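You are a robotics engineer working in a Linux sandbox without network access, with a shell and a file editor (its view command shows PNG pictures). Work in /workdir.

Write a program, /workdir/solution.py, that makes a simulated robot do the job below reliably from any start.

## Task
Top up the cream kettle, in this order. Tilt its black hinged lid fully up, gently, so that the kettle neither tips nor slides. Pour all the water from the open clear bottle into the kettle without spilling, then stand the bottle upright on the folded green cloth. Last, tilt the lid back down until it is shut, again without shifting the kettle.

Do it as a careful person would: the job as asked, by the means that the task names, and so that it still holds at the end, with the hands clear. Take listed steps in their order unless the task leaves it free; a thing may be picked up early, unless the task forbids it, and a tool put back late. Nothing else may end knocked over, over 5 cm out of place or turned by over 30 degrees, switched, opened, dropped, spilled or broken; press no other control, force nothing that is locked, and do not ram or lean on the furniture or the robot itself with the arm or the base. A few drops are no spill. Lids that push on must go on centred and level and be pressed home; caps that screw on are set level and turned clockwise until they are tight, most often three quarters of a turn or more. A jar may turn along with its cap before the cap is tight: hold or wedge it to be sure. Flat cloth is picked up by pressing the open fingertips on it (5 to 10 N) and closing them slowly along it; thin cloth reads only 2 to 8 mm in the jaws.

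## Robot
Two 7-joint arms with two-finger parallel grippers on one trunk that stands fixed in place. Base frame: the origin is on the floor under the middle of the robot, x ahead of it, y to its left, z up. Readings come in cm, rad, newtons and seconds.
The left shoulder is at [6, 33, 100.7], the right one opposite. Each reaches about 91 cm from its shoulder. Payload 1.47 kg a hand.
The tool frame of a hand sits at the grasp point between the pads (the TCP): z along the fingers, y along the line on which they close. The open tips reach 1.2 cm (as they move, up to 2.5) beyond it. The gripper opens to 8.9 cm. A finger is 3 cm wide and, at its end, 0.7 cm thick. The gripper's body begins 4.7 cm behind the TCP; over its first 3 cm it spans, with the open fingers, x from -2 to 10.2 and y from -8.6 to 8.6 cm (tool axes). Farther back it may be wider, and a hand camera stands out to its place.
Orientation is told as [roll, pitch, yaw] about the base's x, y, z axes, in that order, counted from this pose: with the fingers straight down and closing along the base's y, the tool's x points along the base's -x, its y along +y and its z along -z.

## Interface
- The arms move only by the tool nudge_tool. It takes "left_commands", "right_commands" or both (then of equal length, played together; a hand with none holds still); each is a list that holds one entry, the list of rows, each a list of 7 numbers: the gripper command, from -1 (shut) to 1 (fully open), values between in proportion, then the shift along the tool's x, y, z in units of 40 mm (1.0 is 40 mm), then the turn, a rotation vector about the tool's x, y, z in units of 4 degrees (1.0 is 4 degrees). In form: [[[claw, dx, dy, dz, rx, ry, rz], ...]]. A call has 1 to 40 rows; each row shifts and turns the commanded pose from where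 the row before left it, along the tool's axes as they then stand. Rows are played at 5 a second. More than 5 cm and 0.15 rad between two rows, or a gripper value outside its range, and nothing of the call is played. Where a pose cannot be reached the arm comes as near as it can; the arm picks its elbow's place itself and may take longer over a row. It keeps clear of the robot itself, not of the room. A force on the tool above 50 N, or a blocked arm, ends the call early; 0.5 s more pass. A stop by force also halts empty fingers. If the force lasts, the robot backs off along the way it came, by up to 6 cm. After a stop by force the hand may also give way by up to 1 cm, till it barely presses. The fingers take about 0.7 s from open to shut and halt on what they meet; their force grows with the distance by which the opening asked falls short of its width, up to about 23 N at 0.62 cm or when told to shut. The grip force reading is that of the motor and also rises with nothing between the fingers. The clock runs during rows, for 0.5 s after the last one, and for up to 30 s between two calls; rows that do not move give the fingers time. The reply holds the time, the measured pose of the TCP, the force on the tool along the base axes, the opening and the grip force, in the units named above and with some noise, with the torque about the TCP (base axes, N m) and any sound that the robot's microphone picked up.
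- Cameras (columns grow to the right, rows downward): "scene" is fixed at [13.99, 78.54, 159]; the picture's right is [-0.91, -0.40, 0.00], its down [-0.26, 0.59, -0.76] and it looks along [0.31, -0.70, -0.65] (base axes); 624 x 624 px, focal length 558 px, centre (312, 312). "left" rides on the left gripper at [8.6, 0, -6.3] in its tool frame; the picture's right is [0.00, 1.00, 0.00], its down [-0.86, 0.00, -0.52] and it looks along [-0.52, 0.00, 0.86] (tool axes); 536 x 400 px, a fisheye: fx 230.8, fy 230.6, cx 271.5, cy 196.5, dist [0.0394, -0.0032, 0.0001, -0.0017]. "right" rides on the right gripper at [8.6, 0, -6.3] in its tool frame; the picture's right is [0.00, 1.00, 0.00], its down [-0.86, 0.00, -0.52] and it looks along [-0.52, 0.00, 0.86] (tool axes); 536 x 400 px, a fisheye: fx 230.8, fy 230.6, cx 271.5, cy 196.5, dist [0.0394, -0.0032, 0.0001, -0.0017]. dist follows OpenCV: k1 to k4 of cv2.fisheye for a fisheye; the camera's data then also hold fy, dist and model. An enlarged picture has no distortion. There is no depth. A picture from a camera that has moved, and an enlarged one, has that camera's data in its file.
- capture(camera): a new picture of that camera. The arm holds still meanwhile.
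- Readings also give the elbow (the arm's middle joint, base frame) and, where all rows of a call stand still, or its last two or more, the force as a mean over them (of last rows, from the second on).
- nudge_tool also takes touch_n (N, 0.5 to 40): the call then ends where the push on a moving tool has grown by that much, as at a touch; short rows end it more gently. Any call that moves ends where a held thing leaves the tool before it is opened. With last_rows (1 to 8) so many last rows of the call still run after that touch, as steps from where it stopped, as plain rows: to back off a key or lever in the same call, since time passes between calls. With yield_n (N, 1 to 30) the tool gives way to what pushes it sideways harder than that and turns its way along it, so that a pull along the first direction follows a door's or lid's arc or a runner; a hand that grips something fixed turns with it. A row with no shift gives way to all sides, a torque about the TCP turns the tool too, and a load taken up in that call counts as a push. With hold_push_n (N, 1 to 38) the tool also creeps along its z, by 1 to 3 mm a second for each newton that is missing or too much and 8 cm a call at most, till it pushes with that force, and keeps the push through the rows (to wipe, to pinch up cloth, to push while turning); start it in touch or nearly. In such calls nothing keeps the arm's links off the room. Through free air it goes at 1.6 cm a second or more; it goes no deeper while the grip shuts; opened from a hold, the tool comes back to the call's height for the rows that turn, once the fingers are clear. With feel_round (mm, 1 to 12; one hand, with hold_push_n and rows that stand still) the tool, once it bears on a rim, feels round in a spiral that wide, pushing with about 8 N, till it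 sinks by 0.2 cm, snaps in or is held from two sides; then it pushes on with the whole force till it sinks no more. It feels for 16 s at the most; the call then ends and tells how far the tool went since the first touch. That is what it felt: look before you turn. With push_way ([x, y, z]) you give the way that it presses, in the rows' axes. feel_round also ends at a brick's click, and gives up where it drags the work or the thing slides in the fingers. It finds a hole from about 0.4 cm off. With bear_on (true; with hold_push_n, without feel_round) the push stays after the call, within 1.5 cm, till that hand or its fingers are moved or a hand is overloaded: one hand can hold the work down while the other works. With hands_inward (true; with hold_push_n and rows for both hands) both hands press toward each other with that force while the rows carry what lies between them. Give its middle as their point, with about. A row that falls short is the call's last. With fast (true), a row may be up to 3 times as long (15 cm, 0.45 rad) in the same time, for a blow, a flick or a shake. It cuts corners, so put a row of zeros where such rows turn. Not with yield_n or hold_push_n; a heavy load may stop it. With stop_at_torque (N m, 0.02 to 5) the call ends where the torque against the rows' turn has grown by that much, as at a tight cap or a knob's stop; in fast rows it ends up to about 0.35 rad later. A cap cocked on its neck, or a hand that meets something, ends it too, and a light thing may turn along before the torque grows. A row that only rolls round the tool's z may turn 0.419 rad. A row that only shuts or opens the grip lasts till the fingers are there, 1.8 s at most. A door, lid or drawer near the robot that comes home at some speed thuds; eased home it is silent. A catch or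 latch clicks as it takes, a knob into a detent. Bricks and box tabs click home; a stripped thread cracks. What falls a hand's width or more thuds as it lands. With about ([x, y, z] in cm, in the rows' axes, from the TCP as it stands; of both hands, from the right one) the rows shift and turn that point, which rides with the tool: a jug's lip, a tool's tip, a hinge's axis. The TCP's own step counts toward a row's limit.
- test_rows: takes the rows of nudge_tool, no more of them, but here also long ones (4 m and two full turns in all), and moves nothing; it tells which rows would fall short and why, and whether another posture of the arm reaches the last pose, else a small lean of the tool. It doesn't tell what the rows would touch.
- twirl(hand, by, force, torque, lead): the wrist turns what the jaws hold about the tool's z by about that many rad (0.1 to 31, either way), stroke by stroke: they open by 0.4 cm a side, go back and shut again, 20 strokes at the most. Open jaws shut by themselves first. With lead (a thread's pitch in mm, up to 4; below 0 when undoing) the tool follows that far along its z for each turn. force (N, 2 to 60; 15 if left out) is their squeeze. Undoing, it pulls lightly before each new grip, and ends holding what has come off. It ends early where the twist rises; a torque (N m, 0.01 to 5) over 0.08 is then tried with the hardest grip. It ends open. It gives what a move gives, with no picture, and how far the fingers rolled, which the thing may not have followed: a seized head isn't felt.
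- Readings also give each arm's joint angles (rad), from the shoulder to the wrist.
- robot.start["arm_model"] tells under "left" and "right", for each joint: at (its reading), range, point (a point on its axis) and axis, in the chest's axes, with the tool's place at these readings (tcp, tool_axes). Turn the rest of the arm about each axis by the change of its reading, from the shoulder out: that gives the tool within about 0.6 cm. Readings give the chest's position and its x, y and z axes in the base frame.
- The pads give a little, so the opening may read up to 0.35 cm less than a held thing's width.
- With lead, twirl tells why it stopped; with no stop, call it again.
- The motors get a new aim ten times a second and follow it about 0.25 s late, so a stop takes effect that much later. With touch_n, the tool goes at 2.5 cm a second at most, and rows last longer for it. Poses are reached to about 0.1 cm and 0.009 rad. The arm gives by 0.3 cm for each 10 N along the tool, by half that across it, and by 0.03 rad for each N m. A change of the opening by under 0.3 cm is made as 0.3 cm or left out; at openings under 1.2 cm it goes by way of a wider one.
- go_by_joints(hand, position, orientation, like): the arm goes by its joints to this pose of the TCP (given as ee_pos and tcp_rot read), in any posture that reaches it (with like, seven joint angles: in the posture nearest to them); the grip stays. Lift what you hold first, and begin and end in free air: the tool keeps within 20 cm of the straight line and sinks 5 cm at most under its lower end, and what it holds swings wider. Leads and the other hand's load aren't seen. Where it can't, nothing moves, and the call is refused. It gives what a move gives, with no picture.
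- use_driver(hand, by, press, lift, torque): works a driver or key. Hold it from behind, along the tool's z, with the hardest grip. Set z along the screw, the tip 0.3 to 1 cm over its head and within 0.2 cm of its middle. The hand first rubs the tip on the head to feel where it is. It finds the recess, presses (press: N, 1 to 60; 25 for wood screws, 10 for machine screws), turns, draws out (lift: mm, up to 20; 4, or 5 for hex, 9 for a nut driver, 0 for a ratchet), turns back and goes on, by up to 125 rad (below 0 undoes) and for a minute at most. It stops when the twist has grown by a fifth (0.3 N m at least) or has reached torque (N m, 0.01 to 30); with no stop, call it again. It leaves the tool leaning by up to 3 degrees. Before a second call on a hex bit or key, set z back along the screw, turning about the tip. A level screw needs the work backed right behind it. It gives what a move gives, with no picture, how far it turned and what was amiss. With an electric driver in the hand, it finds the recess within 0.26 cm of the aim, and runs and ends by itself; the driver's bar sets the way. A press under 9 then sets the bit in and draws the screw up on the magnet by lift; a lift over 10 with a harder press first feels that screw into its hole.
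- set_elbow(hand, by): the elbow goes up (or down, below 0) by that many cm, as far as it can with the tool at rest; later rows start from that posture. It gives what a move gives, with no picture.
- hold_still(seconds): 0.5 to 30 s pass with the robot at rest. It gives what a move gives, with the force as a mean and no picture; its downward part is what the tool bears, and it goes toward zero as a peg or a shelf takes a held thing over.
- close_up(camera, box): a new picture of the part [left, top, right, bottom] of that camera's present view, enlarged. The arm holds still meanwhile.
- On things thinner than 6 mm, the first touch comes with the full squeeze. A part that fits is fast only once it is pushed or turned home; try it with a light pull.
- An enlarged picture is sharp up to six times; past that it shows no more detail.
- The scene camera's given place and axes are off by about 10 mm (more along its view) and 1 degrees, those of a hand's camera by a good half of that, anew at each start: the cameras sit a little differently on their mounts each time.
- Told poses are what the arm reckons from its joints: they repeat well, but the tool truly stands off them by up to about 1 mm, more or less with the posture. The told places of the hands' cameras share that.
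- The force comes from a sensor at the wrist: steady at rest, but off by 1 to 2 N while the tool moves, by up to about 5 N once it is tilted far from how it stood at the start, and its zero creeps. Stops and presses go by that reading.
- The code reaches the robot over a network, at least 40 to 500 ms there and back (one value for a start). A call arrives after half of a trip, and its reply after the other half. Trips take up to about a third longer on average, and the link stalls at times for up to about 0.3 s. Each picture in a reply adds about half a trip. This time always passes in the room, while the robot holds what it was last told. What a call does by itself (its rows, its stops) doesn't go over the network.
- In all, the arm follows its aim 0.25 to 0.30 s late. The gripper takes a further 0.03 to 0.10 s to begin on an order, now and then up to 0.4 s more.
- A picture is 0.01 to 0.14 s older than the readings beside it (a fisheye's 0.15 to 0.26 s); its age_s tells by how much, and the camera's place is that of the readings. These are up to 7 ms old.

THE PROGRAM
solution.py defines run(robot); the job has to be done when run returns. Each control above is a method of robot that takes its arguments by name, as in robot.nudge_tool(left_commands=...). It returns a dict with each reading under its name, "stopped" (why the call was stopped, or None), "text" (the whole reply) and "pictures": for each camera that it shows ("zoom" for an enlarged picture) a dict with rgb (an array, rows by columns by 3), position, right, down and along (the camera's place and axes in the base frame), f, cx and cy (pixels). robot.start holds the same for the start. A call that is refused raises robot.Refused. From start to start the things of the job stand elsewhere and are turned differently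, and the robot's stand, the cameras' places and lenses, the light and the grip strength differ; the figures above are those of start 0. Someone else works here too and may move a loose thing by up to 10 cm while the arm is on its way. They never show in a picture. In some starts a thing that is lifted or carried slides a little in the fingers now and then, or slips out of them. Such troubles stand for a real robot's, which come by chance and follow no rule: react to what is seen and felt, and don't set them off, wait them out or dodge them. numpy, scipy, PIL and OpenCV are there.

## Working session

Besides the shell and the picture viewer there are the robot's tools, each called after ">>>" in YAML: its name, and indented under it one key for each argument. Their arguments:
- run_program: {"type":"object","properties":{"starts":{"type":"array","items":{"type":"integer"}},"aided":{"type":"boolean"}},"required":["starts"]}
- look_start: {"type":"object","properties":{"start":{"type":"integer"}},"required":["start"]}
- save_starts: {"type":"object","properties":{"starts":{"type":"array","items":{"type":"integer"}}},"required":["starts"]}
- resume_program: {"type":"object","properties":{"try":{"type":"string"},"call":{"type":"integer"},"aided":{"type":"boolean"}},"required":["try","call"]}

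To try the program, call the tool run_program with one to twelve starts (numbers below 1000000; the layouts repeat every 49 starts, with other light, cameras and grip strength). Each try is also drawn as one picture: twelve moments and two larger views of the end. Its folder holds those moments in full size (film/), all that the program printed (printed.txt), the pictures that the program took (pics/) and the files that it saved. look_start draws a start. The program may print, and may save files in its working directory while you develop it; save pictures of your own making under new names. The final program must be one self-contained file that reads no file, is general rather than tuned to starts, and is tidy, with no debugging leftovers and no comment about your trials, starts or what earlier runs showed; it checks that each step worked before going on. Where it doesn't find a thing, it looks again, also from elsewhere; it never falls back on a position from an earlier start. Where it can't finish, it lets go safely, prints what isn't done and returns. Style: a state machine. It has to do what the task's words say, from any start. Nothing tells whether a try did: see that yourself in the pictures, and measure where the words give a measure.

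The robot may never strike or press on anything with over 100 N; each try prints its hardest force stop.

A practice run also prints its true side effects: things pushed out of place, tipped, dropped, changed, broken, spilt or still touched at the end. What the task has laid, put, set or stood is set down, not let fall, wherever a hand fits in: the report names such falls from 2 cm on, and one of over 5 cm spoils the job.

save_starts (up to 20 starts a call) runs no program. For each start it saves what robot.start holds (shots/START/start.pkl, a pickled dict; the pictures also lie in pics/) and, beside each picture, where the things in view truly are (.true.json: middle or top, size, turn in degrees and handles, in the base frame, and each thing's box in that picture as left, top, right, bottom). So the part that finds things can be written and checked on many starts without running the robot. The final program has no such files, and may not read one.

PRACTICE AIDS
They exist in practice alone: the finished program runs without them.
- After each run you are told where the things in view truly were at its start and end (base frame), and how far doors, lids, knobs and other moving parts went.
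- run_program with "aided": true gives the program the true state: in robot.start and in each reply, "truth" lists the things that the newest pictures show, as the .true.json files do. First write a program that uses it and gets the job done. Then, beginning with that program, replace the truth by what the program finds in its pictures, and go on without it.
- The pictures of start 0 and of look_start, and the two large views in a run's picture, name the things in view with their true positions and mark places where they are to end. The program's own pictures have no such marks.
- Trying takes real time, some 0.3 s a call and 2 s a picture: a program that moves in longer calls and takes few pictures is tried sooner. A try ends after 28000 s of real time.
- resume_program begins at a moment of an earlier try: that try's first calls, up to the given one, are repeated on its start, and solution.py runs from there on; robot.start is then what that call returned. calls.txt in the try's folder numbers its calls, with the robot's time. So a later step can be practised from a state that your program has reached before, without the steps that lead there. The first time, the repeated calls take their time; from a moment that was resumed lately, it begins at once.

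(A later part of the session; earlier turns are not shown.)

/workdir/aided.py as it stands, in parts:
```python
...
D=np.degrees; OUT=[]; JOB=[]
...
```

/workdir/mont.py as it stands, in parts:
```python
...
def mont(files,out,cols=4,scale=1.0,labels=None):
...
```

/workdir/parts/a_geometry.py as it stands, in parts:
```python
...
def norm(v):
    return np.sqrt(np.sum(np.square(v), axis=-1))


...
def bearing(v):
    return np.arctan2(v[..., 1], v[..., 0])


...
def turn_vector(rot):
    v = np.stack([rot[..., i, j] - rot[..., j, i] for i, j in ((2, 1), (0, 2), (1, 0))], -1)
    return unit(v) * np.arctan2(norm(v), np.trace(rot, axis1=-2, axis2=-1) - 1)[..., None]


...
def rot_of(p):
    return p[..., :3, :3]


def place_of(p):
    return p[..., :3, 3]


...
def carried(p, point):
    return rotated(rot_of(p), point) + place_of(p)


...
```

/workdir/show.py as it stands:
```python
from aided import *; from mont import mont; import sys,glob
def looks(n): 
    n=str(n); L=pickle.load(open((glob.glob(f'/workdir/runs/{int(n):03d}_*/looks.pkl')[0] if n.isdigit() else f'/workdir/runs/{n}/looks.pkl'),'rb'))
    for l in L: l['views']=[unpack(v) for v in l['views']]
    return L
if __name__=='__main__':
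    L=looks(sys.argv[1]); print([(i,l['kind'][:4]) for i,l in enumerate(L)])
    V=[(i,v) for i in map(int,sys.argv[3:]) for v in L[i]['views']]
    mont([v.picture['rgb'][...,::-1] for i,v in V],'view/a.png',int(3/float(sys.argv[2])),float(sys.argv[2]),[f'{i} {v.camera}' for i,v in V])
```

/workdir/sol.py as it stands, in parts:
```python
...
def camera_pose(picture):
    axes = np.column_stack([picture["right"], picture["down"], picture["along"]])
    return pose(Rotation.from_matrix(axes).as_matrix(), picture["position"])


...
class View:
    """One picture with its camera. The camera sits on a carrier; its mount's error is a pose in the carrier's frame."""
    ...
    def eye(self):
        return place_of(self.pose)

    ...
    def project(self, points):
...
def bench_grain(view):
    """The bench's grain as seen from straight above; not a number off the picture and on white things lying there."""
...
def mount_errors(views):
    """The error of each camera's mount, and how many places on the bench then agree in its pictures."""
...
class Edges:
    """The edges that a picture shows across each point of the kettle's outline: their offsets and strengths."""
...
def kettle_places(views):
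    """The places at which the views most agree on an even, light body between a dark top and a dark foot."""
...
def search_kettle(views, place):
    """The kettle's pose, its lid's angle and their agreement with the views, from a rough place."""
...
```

>>> run_program:
  starts: [1029,1030,1031,1032,1033,1034,1035,1036,1037,1038,1069,1072]

```text
start 1029: the program ran to its end; ended at 477 s after 283 calls; force stops 0; side effects: none; picture: runs/037_start1029/film.png
truly, at the start (base frame, cm): kettle lid middle [69.1, -16.2, 96.0], turned to -0.0 degrees (shut 0.0, open 82.0); water bottle middle [48.3, 10.7, 86.6], turned -123.0 degrees; kettle middle [68.0, -13.8, 85.9], turned 116.0 degrees; folded cleaning cloth middle [49.7, 36.2, 77.0], turned -25.0 degrees
truly, at the end (base frame, cm): kettle lid middle [69.0, -16.2, 96.0], turned to -0.0 degrees (shut 0.0, open 82.0); water bottle middle [49.5, 36.8, 88.7], turned -139.0 degrees; kettle middle [68.0, -13.8, 85.9], turned 116.0 degrees; folded cleaning cloth middle [49.7, 36.2, 77.0], turned -25.0 degrees
truly, parts that move: kettle lid turns from 0 (shut) to 82 (open) degrees: -0 at the start, -0 to 82 on the way, -0 at the end; kettle switch turns from 0 (shut) to 14 (open) degrees: 0 at the start, 0 to 0 on the way, 0 at the end
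0 s: survey the bench
58 s: see what is left to do
58 s: tilt the lid up
172 s: see what is left to do
178 s: take the bottle
244 s: pour the water into the kettle
302 s: stand the bottle down
349 s: see what is left to do
361 s: tilt the lid shut
463 s: see what is left to do
The kettle is topped up and shut, and the bottle stands on the cloth.

start 1030: the program ran to its end; ended at 473 s after 319 calls; force stops 0; side effects: none; picture: runs/037_start1030/film.png
truly, at the start (base frame, cm): kettle lid middle [68.0, -26.1, 96.0], turned to -0.0 degrees (shut 0.0, open 82.0); water bottle middle [50.9, 3.4, 86.6], turned -141.0 degrees; kettle middle [66.3, -28.0, 85.9], turned -133.0 degrees; folded cleaning cloth middle [55.7, 37.4, 77.0], turned 17.0 degrees
truly, at the end (base frame, cm): kettle lid middle [67.9, -26.1, 96.0], turned to -0.0 degrees (shut 0.0, open 82.0); water bottle middle [56.3, 38.5, 88.7], turned -143.0 degrees; kettle middle [66.2, -28.1, 85.9], turned -133.0 degrees; folded cleaning cloth middle [55.7, 37.4, 77.0], turned 17.0 degrees
truly, parts that move: kettle lid turns from 0 (shut) to 82 (open) degrees: -0 at the start, -0 to 82 on the way, -0 at the end; kettle switch turns from 0 (shut) to 14 (open) degrees: 0 at the start, 0 to 0 on the way, 0 at the end
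0 s: survey the bench
57 s: see what is left to do
57 s: tilt the lid up
164 s: see what is left to do
170 s: take the bottle
230 s: pour the water into the kettle
  the bottle or the kettle has shifted too far for this way of pouring
238 s: get clear
241 s: see what is left to do
241 s: pour the water into the kettle
301 s: stand the bottle down
345 s: see what is left to do
356 s: tilt the lid shut
459 s: see what is left to do
The kettle is topped up and shut, and the bottle stands on the cloth.

start 1031: the program ran to its end; ended at 498 s after 372 calls; force stops 0; side effects: none; picture: runs/037_start1031/film.png
truly, at the start (base frame, cm): kettle lid middle [70.8, -32.9, 95.9], turned to -0.0 degrees (shut 0.0, open 82.0); water bottle middle [60.4, 18.7, 86.6], turned 39.0 degrees; kettle middle [68.1, -32.1, 85.8], turned 163.0 degrees; folded cleaning cloth middle [59.3, 45.7, 77.0], turned -6.0 degrees
truly, at the end (base frame, cm): kettle lid middle [70.7, -33.0, 95.9], turned to -0.0 degrees (shut 0.0, open 82.0); water bottle middle [59.6, 45.4, 88.7], turned 75.0 degrees; kettle middle [68.1, -32.1, 85.8], turned 162.0 degrees; folded cleaning cloth middle [59.3, 45.7, 77.0], turned -6.0 degrees
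truly, parts that move: kettle lid turns from 0 (shut) to 82 (open) degrees: -0 at the start, -0 to 82 on the way, -0 at the end; kettle switch turns from 0 (shut) to 14 (open) degrees: -0 at the start, -0 to -0 on the way, 0 at the end
0 s: survey the bench
54 s: see what is left to do
54 s: tilt the lid up
154 s: see what is left to do
163 s: take the bottle
219 s: pour the water into the kettle
267 s: stand the bottle down
305 s: see what is left to do
317 s: take the bottle
362 s: stand the bottle down
396 s: see what is left to do
399 s: tilt the lid shut
487 s: see what is left to do
The kettle is topped up and shut, and the bottle stands on the cloth.

start 1032: the program ran to its end; ended at 405 s after 293 calls; force stops 0; side effects: none; picture: runs/037_start1032/film.png
truly, at the start (base frame, cm): kettle lid middle [57.9, -33.8, 95.9], turned to -0.0 degrees (shut 0.0, open 82.0); water bottle middle [66.6, 5.7, 86.6], turned -72.0 degrees; kettle middle [58.9, -31.2, 85.8], turned 69.0 degrees; folded cleaning cloth middle [56.0, 39.8, 77.0], turned -5.0 degrees
truly, at the end (base frame, cm): kettle lid middle [57.8, -33.7, 95.9], turned to -0.0 degrees (shut 0.0, open 82.0); water bottle middle [55.9, 39.5, 88.7], turned -26.0 degrees; kettle middle [58.8, -31.1, 85.8], turned 68.0 degrees; folded cleaning cloth middle [56.0, 39.8, 77.0], turned -5.0 degrees
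truly, parts that move: kettle lid turns from 0 (shut) to 82 (open) degrees: -0 at the start, -0 to 82 on the way, -0 at the end; kettle switch turns from 0 (shut) to 14 (open) degrees: -0 at the start, -0 to -0 on the way, 0 at the end
0 s: survey the bench
49 s: see what is left to do
49 s: tilt the lid up
140 s: see what is left to do
146 s: take the bottle
202 s: pour the water into the kettle
255 s: stand the bottle down
296 s: see what is left to do
308 s: tilt the lid shut
392 s: see what is left to do
The kettle is topped up and shut, and the bottle stands on the cloth.

start 1033: the program ran to its end; ended at 445 s after 301 calls; force stops 0; side effects: none; picture: runs/037_start1033/film.png
truly, at the start (base frame, cm): kettle lid middle [60.5, -22.8, 95.9], turned to -0.0 degrees (shut 0.0, open 82.0); water bottle middle [58.6, 10.9, 86.6], turned -36.0 degrees; kettle middle [62.1, -20.5, 85.8], turned 56.0 degrees; folded cleaning cloth middle [64.9, 37.2, 77.0], turned -104.0 degrees
truly, at the end (base frame, cm): kettle lid middle [60.6, -22.8, 95.9], turned to -0.0 degrees (shut 0.0, open 82.0); water bottle middle [64.9, 37.0, 88.7], turned -16.0 degrees; kettle middle [62.2, -20.5, 85.8], turned 57.0 degrees; folded cleaning cloth middle [64.9, 37.2, 77.0], turned -104.0 degrees
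truly, parts that move: kettle lid turns from 0 (shut) to 82 (open) degrees: -0 at the start, -0 to 82 on the way, -0 at the end; kettle switch turns from 0 (shut) to 14 (open) degrees: -0 at the start, -0 to -0 on the way, 0 at the end
0 s: survey the bench
53 s: see what is left to do
53 s: tilt the lid up
157 s: see what is left to do
162 s: take the bottle
222 s: pour the water into the kettle
281 s: stand the bottle down
322 s: see what is left to do
332 s: tilt the lid shut
426 s: see what is left to do
The kettle is topped up and shut, and the bottle stands on the cloth.

start 1034: the program ran to its end; ended at 439 s after 327 calls; force stops 0; side effects: none; picture: runs/037_start1034/film.png
truly, at the start (base frame, cm): kettle lid middle [62.8, -28.3, 95.9], turned to -0.0 degrees (shut 0.0, open 82.0); water bottle middle [55.2, 5.9, 86.6], turned -29.0 degrees; kettle middle [62.7, -31.1, 85.8], turned -92.0 degrees; folded cleaning cloth middle [51.0, 42.0, 77.0], turned -99.0 degrees
truly, at the end (base frame, cm): kettle lid middle [62.8, -28.3, 95.9], turned to -0.0 degrees (shut 0.0, open 82.0); water bottle middle [55.2, 5.9, 86.6], turned -29.0 degrees; kettle middle [62.7, -31.1, 85.8], turned -92.0 degrees; folded cleaning cloth middle [51.0, 42.0, 77.0], turned -99.0 degrees
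truly, parts that move: kettle lid turns from 0 (shut) to 82 (open) degrees: -0 at the start, -0 to -0 on the way, -0 at the end; kettle switch turns from 0 (shut) to 14 (open) degrees: -0 at the start, -0 to -0 on the way, -0 at the end
0 s: survey the bench
57 s: see what is left to do
  the kettle is not to be seen
  the kettle is not to be seen
  the kettle is not to be seen
  the kettle is not to be seen
  the kettle is not to be seen
  not everything was found
166 s: get clear
166 s: see what is left to do
  the kettle is not to be seen
  the kettle is not to be seen
  the kettle is not to be seen
  the kettle is not to be seen
  the kettle is not to be seen
  not everything was found
286 s: get clear
286 s: see what is left to do
  the kettle is not to be seen
  the kettle is not to be seen
  the kettle is not to be seen
  the kettle is not to be seen
  the kettle is not to be seen
  not everything was found
414 s: get clear
Could not see what is left to do. Not done: tilting the lid up, pouring the water, standing the empty bottle on the cloth, shutting the lid.

start 1035: the program ran to its end; ended at 424 s after 304 calls; force stops 0; side effects: none; picture: runs/037_start1035/film.png
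truly, at the start (base frame, cm): kettle lid middle [69.9, -43.9, 95.9], turned to -0.0 degrees (shut 0.0, open 82.0); water bottle middle [74.7, 2.8, 86.6], turned 167.0 degrees; kettle middle [72.4, -42.6, 85.8], turned 29.0 degrees; folded cleaning cloth middle [55.3, 23.9, 77.0], turned -116.0 degrees; lid middle [53.0, -5.0, 76.6], turned -90.0 degrees
truly, at the end (base frame, cm): kettle lid middle [70.0, -43.9, 95.9], turned to -0.0 degrees (shut 0.0, open 82.0); water bottle middle [55.1, 23.6, 88.7], turned -173.0 degrees; kettle middle [72.5, -42.6, 85.8], turned 29.0 degrees; folded cleaning cloth middle [55.3, 23.9, 77.0], turned -116.0 degrees
truly, parts that move: kettle lid turns from 0 (shut) to 82 (open) degrees: -0 at the start, -0 to 82 on the way, -0 at the end; kettle switch turns from 0 (shut) to 14 (open) degrees: -0 at the start, -0 to -0 on the way, 0 at the end
0 s: survey the bench
48 s: see what is left to do
48 s: tilt the lid up
151 s: see what is left to do
157 s: take the bottle
208 s: pour the water into the kettle
260 s: stand the bottle down
298 s: see what is left to do
309 s: tilt the lid shut
408 s: see what is left to do
The kettle is topped up and shut, and the bottle stands on the cloth.

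start 1036: the program ran to its end; ended at 508 s after 313 calls; force stops 0; side effects: none; picture: runs/037_start1036/film.png
truly, at the start (base frame, cm): kettle lid middle [56.4, -26.2, 95.9], turned to -0.0 degrees (shut 0.0, open 82.0); water bottle middle [63.7, 3.2, 86.6], turned 130.0 degrees; kettle middle [53.6, -26.6, 85.8], turned -172.0 degrees; folded cleaning cloth middle [53.6, 31.6, 77.0], turned -6.0 degrees
truly, at the end (base frame, cm): kettle lid middle [56.2, -26.3, 95.9], turned to -0.0 degrees (shut 0.0, open 82.0); water bottle middle [53.5, 32.2, 88.7], turned 77.0 degrees; kettle middle [53.4, -26.6, 85.8], turned -172.0 degrees; folded cleaning cloth middle [53.6, 31.6, 77.0], turned -6.0 degrees
truly, parts that move: kettle lid turns from 0 (shut) to 82 (open) degrees: -0 at the start, -0 to 81.9 on the way, -0 at the end; kettle switch turns from 0 (shut) to 14 (open) degrees: -0 at the start, -0 to -0 on the way, 0 at the end
0 s: survey the bench
58 s: see what is left to do
58 s: tilt the lid up
174 s: see what is left to do
178 s: take the bottle
246 s: pour the water into the kettle
314 s: stand the bottle down
364 s: see what is left to do
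368 s: tilt the lid shut
489 s: see what is left to do
The kettle is topped up and shut, and the bottle stands on the cloth.

start 1037: the program ran to its end; ended at 490 s after 299 calls; force stops 0; side effects: none; picture: runs/037_start1037/film.png
truly, at the start (base frame, cm): kettle lid middle [68.4, -36.5, 95.9], turned to -0.0 degrees (shut 0.0, open 82.0); water bottle middle [67.8, -1.8, 86.6], turned -143.0 degrees; kettle middle [67.4, -39.1, 85.8], turned -110.0 degrees; folded cleaning cloth middle [70.8, 21.8, 77.0], turned -72.0 degrees
truly, at the end (base frame, cm): kettle lid middle [68.3, -36.6, 95.9], turned to -0.0 degrees (shut 0.0, open 82.0); water bottle middle [71.8, 22.6, 88.7], turned -141.0 degrees; kettle middle [67.3, -39.2, 85.8], turned -110.0 degrees; folded cleaning cloth middle [70.8, 21.8, 77.0], turned -72.0 degrees
truly, parts that move: kettle lid turns from 0 (shut) to 82 (open) degrees: -0 at the start, -0 to 82 on the way, -0 at the end; kettle switch turns from 0 (shut) to 14 (open) degrees: -0 at the start, -0 to -0 on the way, 0 at the end
0 s: survey the bench
57 s: see what is left to do
57 s: tilt the lid up
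169 s: see what is left to do
177 s: take the bottle
240 s: pour the water into the kettle
300 s: stand the bottle down
348 s: see what is left to do
358 s: tilt the lid shut
471 s: see what is left to do
The kettle is topped up and shut, and the bottle stands on the cloth.

start 1038: the program ran to its end; ended at 508 s after 312 calls; force stops 0; side effects: none; picture: runs/037_start1038/film.png
truly, at the start (base frame, cm): kettle lid middle [68.3, -25.7, 95.9], turned to -0.0 degrees (shut 0.0, open 82.0); water bottle middle [66.5, -3.3, 86.6], turned -85.0 degrees; kettle middle [68.4, -22.9, 85.8], turned 89.0 degrees; folded cleaning cloth middle [58.8, 25.5, 77.0], turned -45.0 degrees
truly, at the end (base frame, cm): kettle lid middle [68.4, -25.7, 95.9], turned to -0.0 degrees (shut 0.0, open 82.0); water bottle middle [58.4, 25.6, 88.7], turned -10.0 degrees; kettle middle [68.5, -22.9, 85.8], turned 90.0 degrees; folded cleaning cloth middle [58.8, 25.5, 77.0], turned -45.0 degrees
truly, parts that move: kettle lid turns from 0 (shut) to 82 (open) degrees: -0 at the start, -0 to 82 on the way, -0 at the end; kettle switch turns from 0 (shut) to 14 (open) degrees: -0 at the start, -0 to -0 on the way, 0 at the end
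0 s: survey the bench
61 s: see what is left to do
61 s: tilt the lid up
176 s: see what is left to do
183 s: take the bottle
256 s: pour the water into the kettle
335 s: stand the bottle down
381 s: see what is left to do
387 s: tilt the lid shut
489 s: see what is left to do
The kettle is topped up and shut, and the bottle stands on the cloth.

start 1069: the program ran to its end; ended at 516 s after 319 calls; force stops 0; side effects: none; picture: runs/037_start1069/film.png
truly, at the start (base frame, cm): kettle lid middle [67.9, -35.8, 95.9], turned to -0.0 degrees (shut 0.0, open 82.0); water bottle middle [76.4, -7.7, 86.6], turned -4.0 degrees; kettle middle [70.7, -36.4, 85.8], turned -12.0 degrees; folded cleaning cloth middle [64.8, 16.7, 77.0], turned 178.0 degrees; lid middle [58.0, 0.0, 76.6], turned -90.0 degrees
truly, at the end (base frame, cm): kettle lid middle [68.1, -36.0, 95.9], turned to -0.0 degrees (shut 0.0, open 82.0); water bottle middle [64.3, 16.4, 88.7], turned 5.0 degrees; kettle middle [70.8, -36.5, 85.8], turned -10.0 degrees; folded cleaning cloth middle [64.8, 16.7, 77.0], turned 178.0 degrees
truly, parts that move: kettle lid turns from 0 (shut) to 82 (open) degrees: -0 at the start, -0 to 82 on the way, -0 at the end; kettle switch turns from 0 (shut) to 14 (open) degrees: -0 at the start, -0 to -0 on the way, 0 at the end
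0 s: survey the bench
61 s: see what is left to do
61 s: tilt the lid up
181 s: see what is left to do
189 s: take the bottle
258 s: pour the water into the kettle
320 s: stand the bottle down
370 s: see what is left to do
385 s: tilt the lid shut
  the lid's knob is out of reach
385 s: get clear
385 s: see what is left to do
385 s: tilt the lid shut
500 s: see what is left to do
The kettle is topped up and shut, and the bottle stands on the cloth.

start 1072: the program ran to its end; ended at 448 s after 306 calls; force stops 0; side effects: none; picture: runs/037_start1072/film.png
truly, at the start (base frame, cm): kettle lid middle [48.5, -15.0, 95.9], turned to -0.0 degrees (shut 0.0, open 82.0); water bottle middle [57.7, 9.4, 86.6], turned 12.0 degrees; kettle middle [51.2, -14.1, 85.8], turned 20.0 degrees; folded cleaning cloth middle [55.8, 53.5, 77.0], turned -37.0 degrees
truly, at the end (base frame, cm): kettle lid middle [48.5, -15.2, 95.9], turned to -0.0 degrees (shut 0.0, open 82.0); water bottle middle [55.5, 54.1, 88.7], turned 51.0 degrees; kettle middle [51.2, -14.2, 85.8], turned 20.0 degrees; folded cleaning cloth middle [55.8, 53.5, 77.0], turned -37.0 degrees
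truly, parts that move: kettle lid turns from 0 (shut) to 82 (open) degrees: -0 at the start, -0 to 81.9 on the way, -0 at the end; kettle switch turns from 0 (shut) to 14 (open) degrees: -0 at the start, -0 to -0 on the way, 0 at the end
0 s: survey the bench
58 s: see what is left to do
58 s: tilt the lid up
166 s: see what is left to do
174 s: take the bottle
236 s: pour the water into the kettle
290 s: stand the bottle down
329 s: see what is left to do
340 s: tilt the lid shut
436 s: see what is left to do
The kettle is topped up and shut, and the bottle stands on the cloth.
```

View /workdir/runs/037_start1034/film.png

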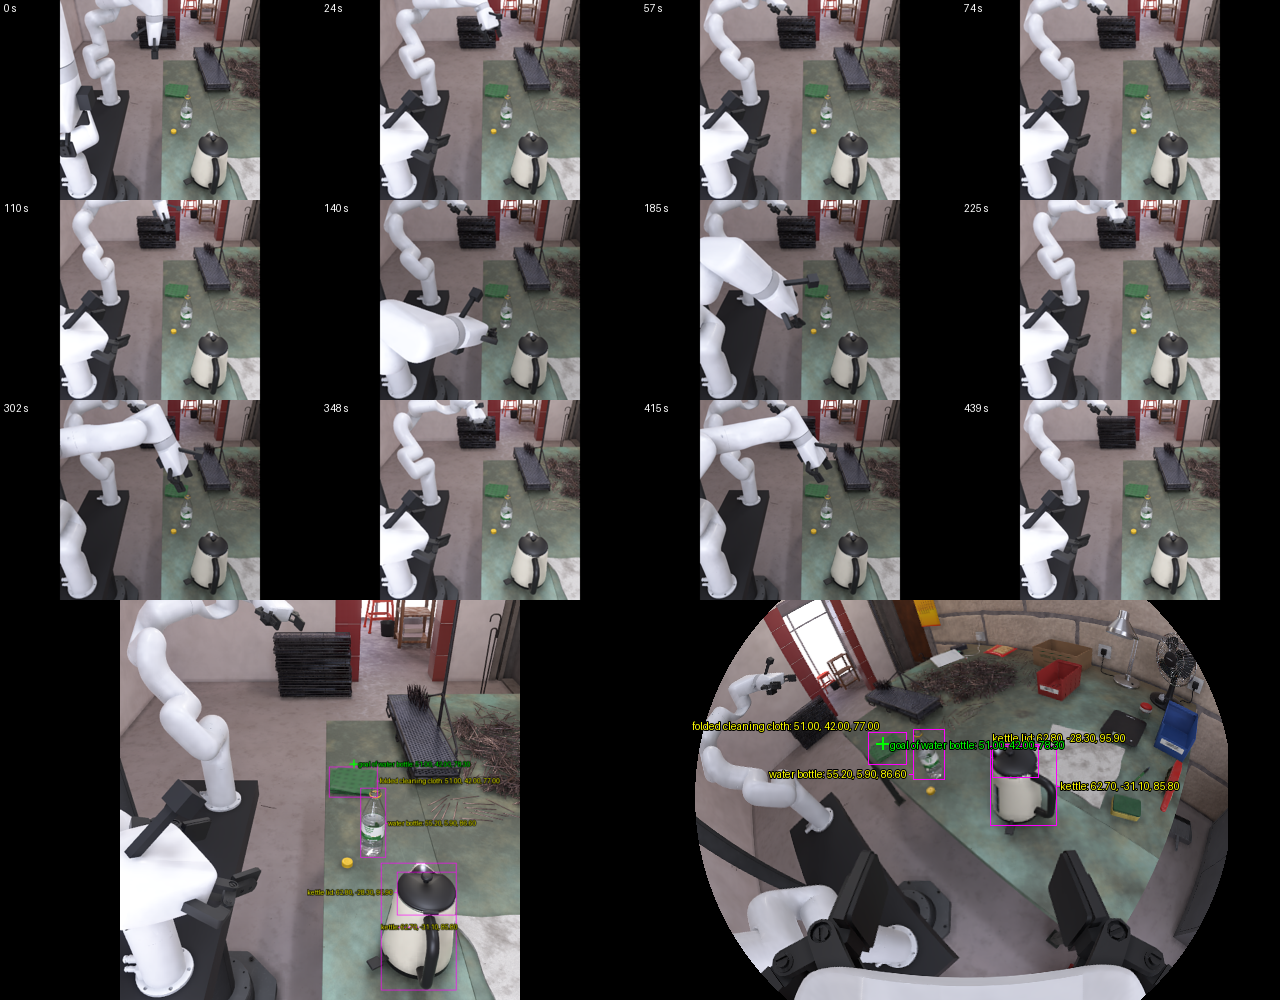

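```bash
cd /workdir; ls runs/037_start1034 runs/037_start1034/pics | head -80; cat runs/037_start1034/pics/$(ls runs/037_start1034/pics | grep json | sed -n 15p); cat picio.py; grep -n "capture\|close_up" runs/037_start1034/calls.txt | head -30
```

```text
runs/037_start1034:
calls.txt
film
film.png
pics
printed.txt
solution.py

runs/037_start1034/pics:
000_left.json
000_left.png
000_right.json
000_right.png
000_scene.json
000_scene.png
018_left.json
018_left.png
027_left.json
027_left.png
035_left.json
035_left.png
039_right.json
039_right.png
047_right.json
047_right.png
056_right.json
056_right.png
057_scene.json
057_scene.png
058_left.json
058_left.png
060_right.json
060_right.png
061_scene.json
061_scene.png
062_zoom.json
062_zoom.png
063_zoom.json
063_zoom.png
064_zoom.json
064_zoom.png
065_zoom.json
065_zoom.png
066_zoom.json
066_zoom.png
067_zoom.json
067_zoom.png
068_zoom.json
068_zoom.png
070_zoom.json
070_zoom.png
071_zoom.json
071_zoom.png
076_left.json
076_left.png
077_right.json
077_right.png
078_scene.json
078_scene.png
079_zoom.json
079_zoom.png
080_zoom.json
080_zoom.png
081_zoom.json
081_zoom.png
082_zoom.json
082_zoom.png
084_zoom.json
084_zoom.png
085_zoom.json
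085_zoom.png
086_zoom.json
086_zoom.png
088_zoom.json
088_zoom.png
089_zoom.json
089_zoom.png
100_left.json
100_left.png
101_right.json
{"position": [30.08, -56.13, 137.94], "right": [0.7031, -0.6798, -0.2087], "down": [-0.6448, -0.4857, -0.5904], "along": [0.2999, 0.5496, -0.7797], "f": 851.0, "cx": 40.4, "cy": 387.4, "age_s": 0.21}import json, cv2, numpy as np
def pic(path):
    j=json.load(open(path+'.json')); j['rgb']=cv2.imread(path+'.png')[...,::-1].copy(); return j
15:15 20.8 s capture
22:22 28.9 s capture
29:29 37.7 s capture
32:32 40.6 s capture
39:39 48.8 s capture
46:46 56.9 s capture
47:47 57.0 s capture
48:48 65.4 s capture
49:49 65.5 s capture
50:50 65.7 s capture
51:51 66.4 s close_up
52:52 66.6 s close_up
53:53 66.8 s close_up
54:54 70.2 s close_up
55:55 70.3 s close_up
56:56 70.5 s close_up
57:57 74.1 s close_up
58:58 74.2 s close_up
59:59 74.4 s close_up
63:63 83.6 s capture
64:64 83.8 s capture
65:65 83.9 s capture
66:66 84.7 s close_up
67:67 84.9 s close_up
68:68 85.0 s close_up
69:69 90.2 s close_up
70:70 90.4 s close_up
71:71 90.5 s close_up
72:72 95.8 s close_up
73:73 96.0 s close_up
```

```bash
cd /workdir; cat > pv.py <<'E'
from show import *; from picio import pic
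np.set_printoptions(suppress=True,precision=2,linewidth=200)
NOARM=(np.array([[0,0,-500.]]),np.array([1.]))
def views(d):
    out=[]
    for f in sorted(glob.glob(f'/workdir/runs/{d}/pics/*.json')):
        if 'true' in f: continue
        p=pic(f[:-5]); name=f.split('/')[-1][:-5]; cam=name[4:]
        if cam=='zoom': cam=min(last,key=lambda c:norm(np.array(last[c])-p['position']))
        else: last=dict(locals().get('last',{}),**{cam:p['position']})
        v=View(cam,p,None,NOARM); v.name=name; out.append(v)
    mounts={}
    for v in out:
        C=camera_pose(v.picture)
        if v.camera=='scene': v.carrier=mounts.setdefault('scene',C)
        else:
            wide=mounts.setdefault(v.camera,None)
            if 'zoom' not in v.name: mounts[v.camera]=C
            v.carrier=mounts[v.camera]
    return out
def draw(V,k,a,scale=1.0):
    ims=[]
    for v in V:
        e=Edges(v,k,a,0.5); im=np.ascontiguousarray(v.picture['rgb'][...,::-1]).copy(); ok=(e.strengths*(np.abs(e.offsets)<0.2)).sum(1)>0.2
        print('   ',v.camera,[(int((e.parts==p).sum()),int(ok[e.parts==p].sum())) for p in range(4)])
        for p,o in zip(v.project(carried(k,e.points)),ok): cv2.circle(im,tuple(map(int,p)),2,(0,255,0) if o else (0,0,255),-1)
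        ims.append(im)
    mont(ims,'view/a.png',3,scale,[v.name for v in V])
if __name__=='__main__':
    V=views(sys.argv[1]); E,n=mount_errors(V[:10]); print(n,{c:np.r_[place_of(e),D(turn_vector(rot_of(e)))] for c,e in E.items()})
    for v in V: v.error=E[v.camera]
    print([v.name for v in V[10:22]]); P=kettle_places(V[10:13]); print(P)
    k,a,ag=search_kettle(V[13:16],P[0]); print(place_of(k),D(bearing(k[:3,0])),D(a),ag); draw(V[13:16],k,a)
E
OMP_NUM_THREADS=1 python3 pv.py 037_start1034
```

```text
Counter({'left': 1123, 'right': 1113, 'scene': 302}) {'left': array([-0.12, -0.16,  0.06, -0.03,  0.45, -0.44]), 'right': array([-0.29, -0.4 , -0.11, -0.05, -0.25,  0.15]), 'scene': array([25.56, -5.06, -6.62, -0.57, -9.11, 13.81])}
['058_left', '060_right', '061_scene', '062_zoom', '063_zoom', '064_zoom', '065_zoom', '066_zoom', '067_zoom', '068_zoom', '070_zoom', '071_zoom']
[array([ 63.  , -28.  ,  95.87]), array([ 81.  , -24.  ,  95.87]), array([ 89.  , -15.  ,  95.87])]
[ 62.61 -28.08  95.84] -91.9538752469674 -0.6901340789039659 [0.59 0.71 0.48 0.55]
    left [(70, 15), (26, 18), (4, 0), (61, 19)]
    right [(45, 42), (18, 16), (78, 75), (39, 38)]
    scene [(63, 7), (15, 2), (74, 0), (39, 5)]
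```

```bash
cd /workdir; cat > pc.py <<'E'
from pv import *
V=views(sys.argv[1])[:10]; print([v.name for v in V])
import scipy.optimize
LS=sol.least_squares
def ls(f,x,**k):
    r=LS(f,x,**k); m=f(r.x)[:-18].reshape(-1,2); print(k['f_scale'],len(m),(norm(m)<2).sum(),r.nfev,round(r.cost),r.x[12:],np.abs(r.x[:12]).max().round(1)); return r
sol.least_squares=ls
E,n=mount_errors(V); print(n)
g=[np.nan_to_num(bench_grain(v)) for v in V]
mont([cv2.cvtColor((127+120*x[::-1,::-1]).astype(np.uint8),8) for x in [g[V.index(v)] for v in V if v.camera=='scene']+g[3:9:2]],'view/a.png',2,1.0,list('abcde'))
E
sed -i 's/g\[V.index(v)\] for v in V if/g[i] for i,v in enumerate(V) if/' pc.py; OMP_NUM_THREADS=1 python3 pc.py 037_start1034
```

```text
['000_left', '000_right', '000_scene', '018_left', '027_left', '035_left', '039_right', '047_right', '056_right', '057_scene']
8.0 1796 905 12 17428 [22.32 -4.7  -6.91 -0.51 -9.28 14.18] 1.3
3.0 1796 945 8 7537 [ 24.6   -4.48  -7.54  -0.4  -10.28  15.3 ] 1.2
1.5 1796 960 12 3655 [ 24.72  -4.38  -7.49  -0.34 -10.34  15.42] 1.1
1.5 2271 1262 9 3493 [ 26.24  -4.69  -6.13  -0.56 -10.97  16.06] 1.0
1.0 2271 1255 9 2320 [ 26.49  -4.82  -6.07  -0.63 -11.08  16.11] 1.0
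1.0 2021 1269 9 1693 [ 25.56  -5.06  -6.62  -0.67 -10.61  16.07] 1.0
Counter({'left': 1123, 'right': 1113, 'scene': 302})
```

View /workdir/view/a.png

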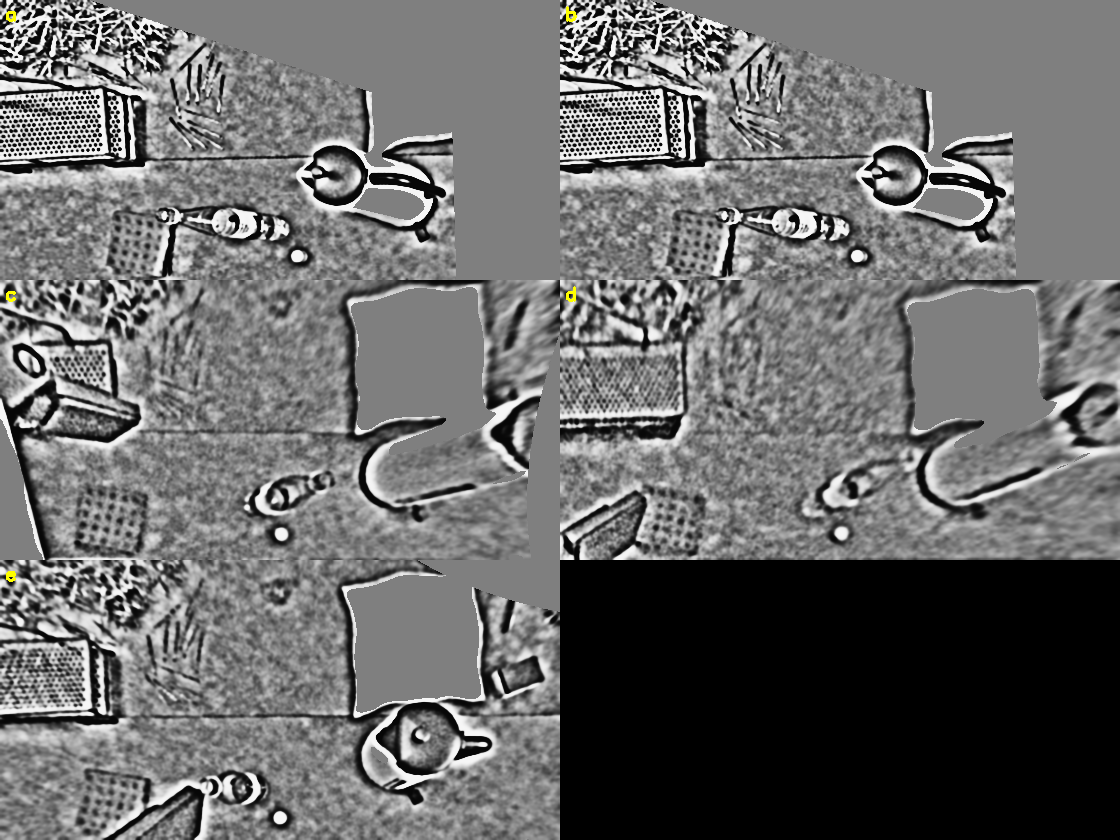

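```bash
cd /workdir; cat > pe.py <<'E'
from pv import *
import os
def survey(d):
    fs=[f for f in sorted(glob.glob(f'/workdir/runs/{d}/pics/*.json')) if 'true' not in f][:10]
    cams=[f.split('/')[-1][4:-5] for f in fs]
    if cams!=['left','right','scene']+['left']*3+['right']*3+['scene']: return None
    P=[pic(f[:-5]) for f in fs]
    return [View(c,p,camera_pose(p),NOARM) for c,p in zip(cams,P)]
DIRS=[os.path.basename(d) for d in sorted(glob.glob('/workdir/runs/0[23]*'))]
seen={}
for d in DIRS: seen[d[4:]]=d if os.path.exists(f'/workdir/runs/{d}/pics/000_left.png') and d[:3] not in('020','021','022','031','033','034') else seen.get(d[4:])
DIRS=[d for d in seen.values() if d]
def vec(e): return np.r_[place_of(e),D(turn_vector(rot_of(e)))]
if __name__=='__main__':
    out={}
    for d in DIRS[int(sys.argv[1])::2]:
        V=survey(d)
        if not V: continue
        E,n=mount_errors(V); out[d]=(E,n); print(d,vec(E['scene']),dict(n),V[2].eye.round(0),flush=True)
    pickle.dump(out,open(f'pe_{sys.argv[2]}{sys.argv[1]}.pkl','wb'))
E
export OMP_NUM_THREADS=1; time (python3 pe.py 0 old > o0.txt & python3 pe.py 1 old > o1.txt; wait); sort o0.txt o1.txt
```

```text
024_start1 [ 0.22  0.7  -0.   -0.62 -0.08 -0.53] {'left': 2502, 'right': 2423, 'scene': 1439} [ 52.  71. 173.]
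024_start2 [-0.05  0.8   2.66  0.34 -0.16  0.23] {'left': 1757, 'right': 1850, 'scene': 1355} [ 61.  28. 200.]
024_start21 [-0.5   1.26  0.03  0.85  0.68 -0.36] {'left': 1046, 'right': 1336, 'scene': 924} [ 82.  18. 207.]
024_start22 [-0.12 -0.28  0.13 -0.74 -0.3  -0.18] {'left': 1757, 'right': 1820, 'scene': 971} [ 82.  22. 201.]
024_start3 [-0.07  0.49 -1.5   0.29  0.79  0.01] {'left': 1907, 'right': 1143, 'scene': 1138} [ 24. -98. 185.]
024_start4 [-0.23  0.74 -0.34 -0.69  0.18  0.09] {'left': 1299, 'right': 1163, 'scene': 676} [  90. -115.  181.]
024_start40 [-0.6  -0.25  0.76 -0.01 -0.25  1.22] {'left': 1346, 'right': 1417, 'scene': 735} [ 72.  -8. 192.]
024_start6 [ 0.29 -0.75  0.88 -0.1   0.05  0.08] {'left': 1315, 'right': 1922, 'scene': 1399} [ 88. -37. 228.]
026_start10 [ 1.33  0.37  0.26  0.97 -0.31 -0.13] {'left': 1836, 'right': 1521, 'scene': 593} [ 79.  13. 187.]
026_start12 [ 0.81 -0.5  -0.27 -0.28  0.35  0.15] {'left': 2418, 'right': 2439, 'scene': 1653} [ 62. -15. 197.]
026_start13 [-0.68  0.47 -0.36 -0.57 -0.74 -0.37] {'left': 1751, 'right': 1922, 'scene': 1347} [ 60.  10. 201.]
026_start14 [-0.52  0.12 -2.61 -0.39 -0.01 -0.1 ] {'left': 1328, 'right': 1447, 'scene': 929} [ 41.  63. 155.]
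026_start5 [ 0.2   0.29  1.46 -0.16  0.41  0.12] {'left': 2048, 'right': 1746, 'scene': 928} [ 71. -69. 162.]
026_start7 [ 0.78 -1.1  -0.21  0.68 -0.63  0.02] {'left': 1435, 'right': 1601, 'scene': 680} [ 72.  -0. 189.]
026_start8 [-0.03  0.4   1.2   0.21  0.15  0.04] {'left': 1706, 'right': 1520, 'scene': 928} [ 41.  49. 172.]
028_start15 [ 0.34  0.06 -0.02 -1.16  0.54 -0.69] {'left': 1537, 'right': 1268, 'scene': 713} [ 54. -44. 167.]
028_start16 [ 0.81  1.57 -0.1   0.86 -0.21 -0.63] {'left': 1339, 'right': 992, 'scene': 797} [ 68.  -8. 206.]
028_start17 [-0.75 -1.03  1.56  1.04  0.84  0.6 ] {'left': 2163, 'right': 1845, 'scene': 1212} [ 39. -97. 157.]
028_start18 [ 0.29 -0.13  1.24 -0.4  -0.36  0.15] {'left': 1943, 'right': 1128, 'scene': 1355} [ 73. -28. 195.]
028_start19 [ 0.94 -0.01 -0.2   0.15  0.24 -0.23] {'left': 1886, 'right': 1872, 'scene': 1256} [ 41. -89. 153.]
028_start20 [ 0.47  0.5  -0.5   0.17 -0.92  1.19] {'left': 1785, 'right': 1981, 'scene': 1184} [ 66. -19. 188.]
028_start23 [-0.91  0.59  0.35  1.1  -0.41  0.81] {'left': 1807, 'right': 1962, 'scene': 1399} [ 62.  17. 233.]
028_start24 [ 0.09  1.07  1.63 -0.18  0.3   0.11] {'left': 1695, 'right': 1639, 'scene': 686} [ 75.   0. 185.]
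028_start25 [-0.73  1.28 -1.53  0.23 -0.12  0.09] {'left': 1428, 'right': 1558, 'scene': 1226} [ 69.  12. 196.]
028_start26 [-0.5   1.39 -2.01  0.41  0.51  0.32] {'left': 1385, 'right': 1307, 'scene': 916} [ 67.  10. 202.]
028_start27 [ 0.42  0.4  -0.31  0.83 -0.44  0.91] {'left': 2038, 'right': 1980, 'scene': 1344} [ 53.  16. 196.]
028_start29 [-0.56  1.02 -0.2   0.42  0.57  0.75] {'left': 1569, 'right': 964, 'scene': 965} [ 51.  53. 175.]
029_start79 [ 1.05 -0.52  0.21 -0.05 -0.52  0.1 ] {'left': 1661, 'right': 1338, 'scene': 537} [ 66.  -2. 186.]
029_start81 [ 0.7   0.54 -0.88  0.29  0.39  0.23] {'left': 1838, 'right': 1713, 'scene': 1291} [ 25. 113. 220.]
029_start82 [-0.2   0.8  -0.98  0.26  0.62 -0.27] {'left': 1957, 'right': 1748, 'scene': 1329} [ 31.  69. 173.]
029_start83 [ 0.47 -0.35  0.99  0.69  0.21 -0.91] {'left': 2146, 'right': 1581, 'scene': 1245} [ 57.  20. 205.]
029_start85 [-1.01 -0.19 -1.84 -1.23  1.5   0.64] {'left': 1517, 'right': 1284, 'scene': 923} [ 70.  10. 196.]
029_start86 [ 0.94 -0.34 -0.94  0.6  -0.22 -1.12] {'left': 916, 'right': 900, 'scene': 676} [ 54.  70. 146.]
030_start80 [ 0.37  0.32  0.74 -0.59 -0.29  0.67] {'left': 1418, 'right': 1517, 'scene': 845} [ 82.  65. 172.]
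030_start84 [ 0.02  0.29  1.96  0.99 -0.17  0.64] {'left': 1650, 'right': 1911, 'scene': 865} [ 12.  76. 153.]
032_start65 [ 0.54  3.22 -2.5   0.7  -0.18  0.56] {'left': 1198, 'right': 993, 'scene': 907} [ 68. -11. 206.]
032_start87 [-0.04 -0.51 -1.34  0.52 -0.86 -0.43] {'left': 1800, 'right': 1703, 'scene': 1065} [ 33. -73. 147.]
032_start88 [-0.75  0.06 -0.35  0.    0.29  0.04] {'left': 1741, 'right': 1624, 'scene': 1323} [ 36. -40. 188.]
032_start89 [ 0.21 -0.28  0.09  0.38  0.17  1.21] {'left': 1079, 'right': 1059, 'scene': 636} [ 84. -10. 188.]
032_start90 [ 0.4   2.8   0.58  1.01 -0.12  0.17] {'left': 1775, 'right': 1627, 'scene': 1030} [ 79.   6. 228.]
032_start91 [ 0.13 -0.14  0.13 -0.01 -0.49 -0.07] {'left': 1837, 'right': 1845, 'scene': 1076} [ 17. -59. 154.]
032_start92 [ 0.02  0.74 -0.63  0.21 -0.41  0.27] {'left': 1752, 'right': 1812, 'scene': 1470} [ 58.   9. 232.]
032_start93 [-0.7  -0.21 -0.53  0.03  0.13 -0.67] {'left': 1326, 'right': 1289, 'scene': 645} [ 66.  -2. 198.]
032_start94 [ 0.41  0.59  2.09  0.83  0.76 -0.21] {'left': 1772, 'right': 1235, 'scene': 1141} [ 26. 101. 230.]
032_start95 [-0.37  1.68 -0.19  0.35  0.2  -1.09] {'left': 2389, 'right': 2030, 'scene': 1467} [ 68.   1. 210.]
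032_start96 [-0.39 -1.27  1.44 -0.07 -0.61  0.76] {'left': 1361, 'right': 1342, 'scene': 1239} [ 65.  25. 208.]
032_start97 [ 0.28  0.47  0.06  0.31 -0.46  0.06] {'left': 2010, 'right': 2048, 'scene': 1040} [ 69. -18. 222.]
035_start100 [-1.59  1.58  3.22 -0.24  0.38  1.01] {'left': 1235, 'right': 1729, 'scene': 1246} [ 67.  27. 201.]
035_start103 [-0.11 -0.16  0.17  0.36  0.6   0.2 ] {'left': 1549, 'right': 1813, 'scene': 494} [ 102. -113.  175.]
035_start104 [ 0.91  1.18 -2.08  0.89 -0.54 -0.73] {'left': 2122, 'right': 2109, 'scene': 1039} [ 65.   2. 206.]
036_start101 [-0.24  0.86 -0.36 -0.57  0.05  0.41] {'left': 1929, 'right': 1790, 'scene': 1387} [ 38. -57. 178.]
036_start102 [ 2.29  2.53 -3.23 -0.29 -0.24  1.02] {'left': 963, 'right': 1121, 'scene': 372} [ 69. -98. 174.]
036_start141 [ 1.15  0.5  -1.51  0.37 -0.05  0.89] {'left': 2104, 'right': 1562, 'scene': 1342} [ 51.   6. 197.]
037_start1029 [ 0.44  0.03 -2.27  0.8  -0.79  0.67] {'left': 2674, 'right': 2105, 'scene': 1669} [ 15. 112. 230.]
037_start1030 [-1.5   0.21 -2.66 -0.35  0.29 -0.73] {'left': 1099, 'right': 1490, 'scene': 1171} [ 51.  77. 167.]
037_start1031 [ 0.74  0.34 -2.07 -0.82  1.35 -0.23] {'left': 1629, 'right': 2096, 'scene': 1489} [ 61.  10. 214.]
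037_start1032 [-0.25  1.01 -0.53 -0.94  0.14  0.55] {'left': 1399, 'right': 1301, 'scene': 930} [ 18. -75. 150.]
037_start1033 [ 0.58 -0.22 -2.1  -0.27 -0.    0.27] {'left': 1084, 'right': 1298, 'scene': 888} [ 63. -48. 176.]
037_start1034 [25.56 -5.06 -6.62 -0.57 -9.11 13.81] {'left': 1123, 'right': 1113, 'scene': 302} [ 43. -92. 163.]
037_start1035 [ 0.56  1.68 -1.56  0.52 -0.91 -0.67] {'left': 2086, 'right': 2126, 'scene': 1366} [ 82.  -1. 196.]
037_start1036 [ 0.57  1.03  0.34  0.86 -1.86 -0.02] {'left': 1613, 'right': 1353, 'scene': 840} [ 56.   2. 194.]
037_start1037 [-0.11 -0.59  0.77 -0.26  0.5  -0.38] {'left': 900, 'right': 1133, 'scene': 703} [ 69.  71. 148.]
037_start1038 [ 0.13  0.38 -0.61 -0.23  0.54  1.41] {'left': 1547, 'right': 1834, 'scene': 721} [ 25. -69. 145.]
037_start1069 [ 0.62  0.66 -0.21  0.02  0.86  0.16] {'left': 1611, 'right': 1502, 'scene': 769} [ 78.  -1. 189.]
037_start1072 [ 0.27  0.18 -1.32 -0.02 -0.78  0.68] {'left': 1501, 'right': 1596, 'scene': 1189} [ 53.   9. 197.]
real	4m50.500s
user	9m22.493s
sys	0m9.282s
```

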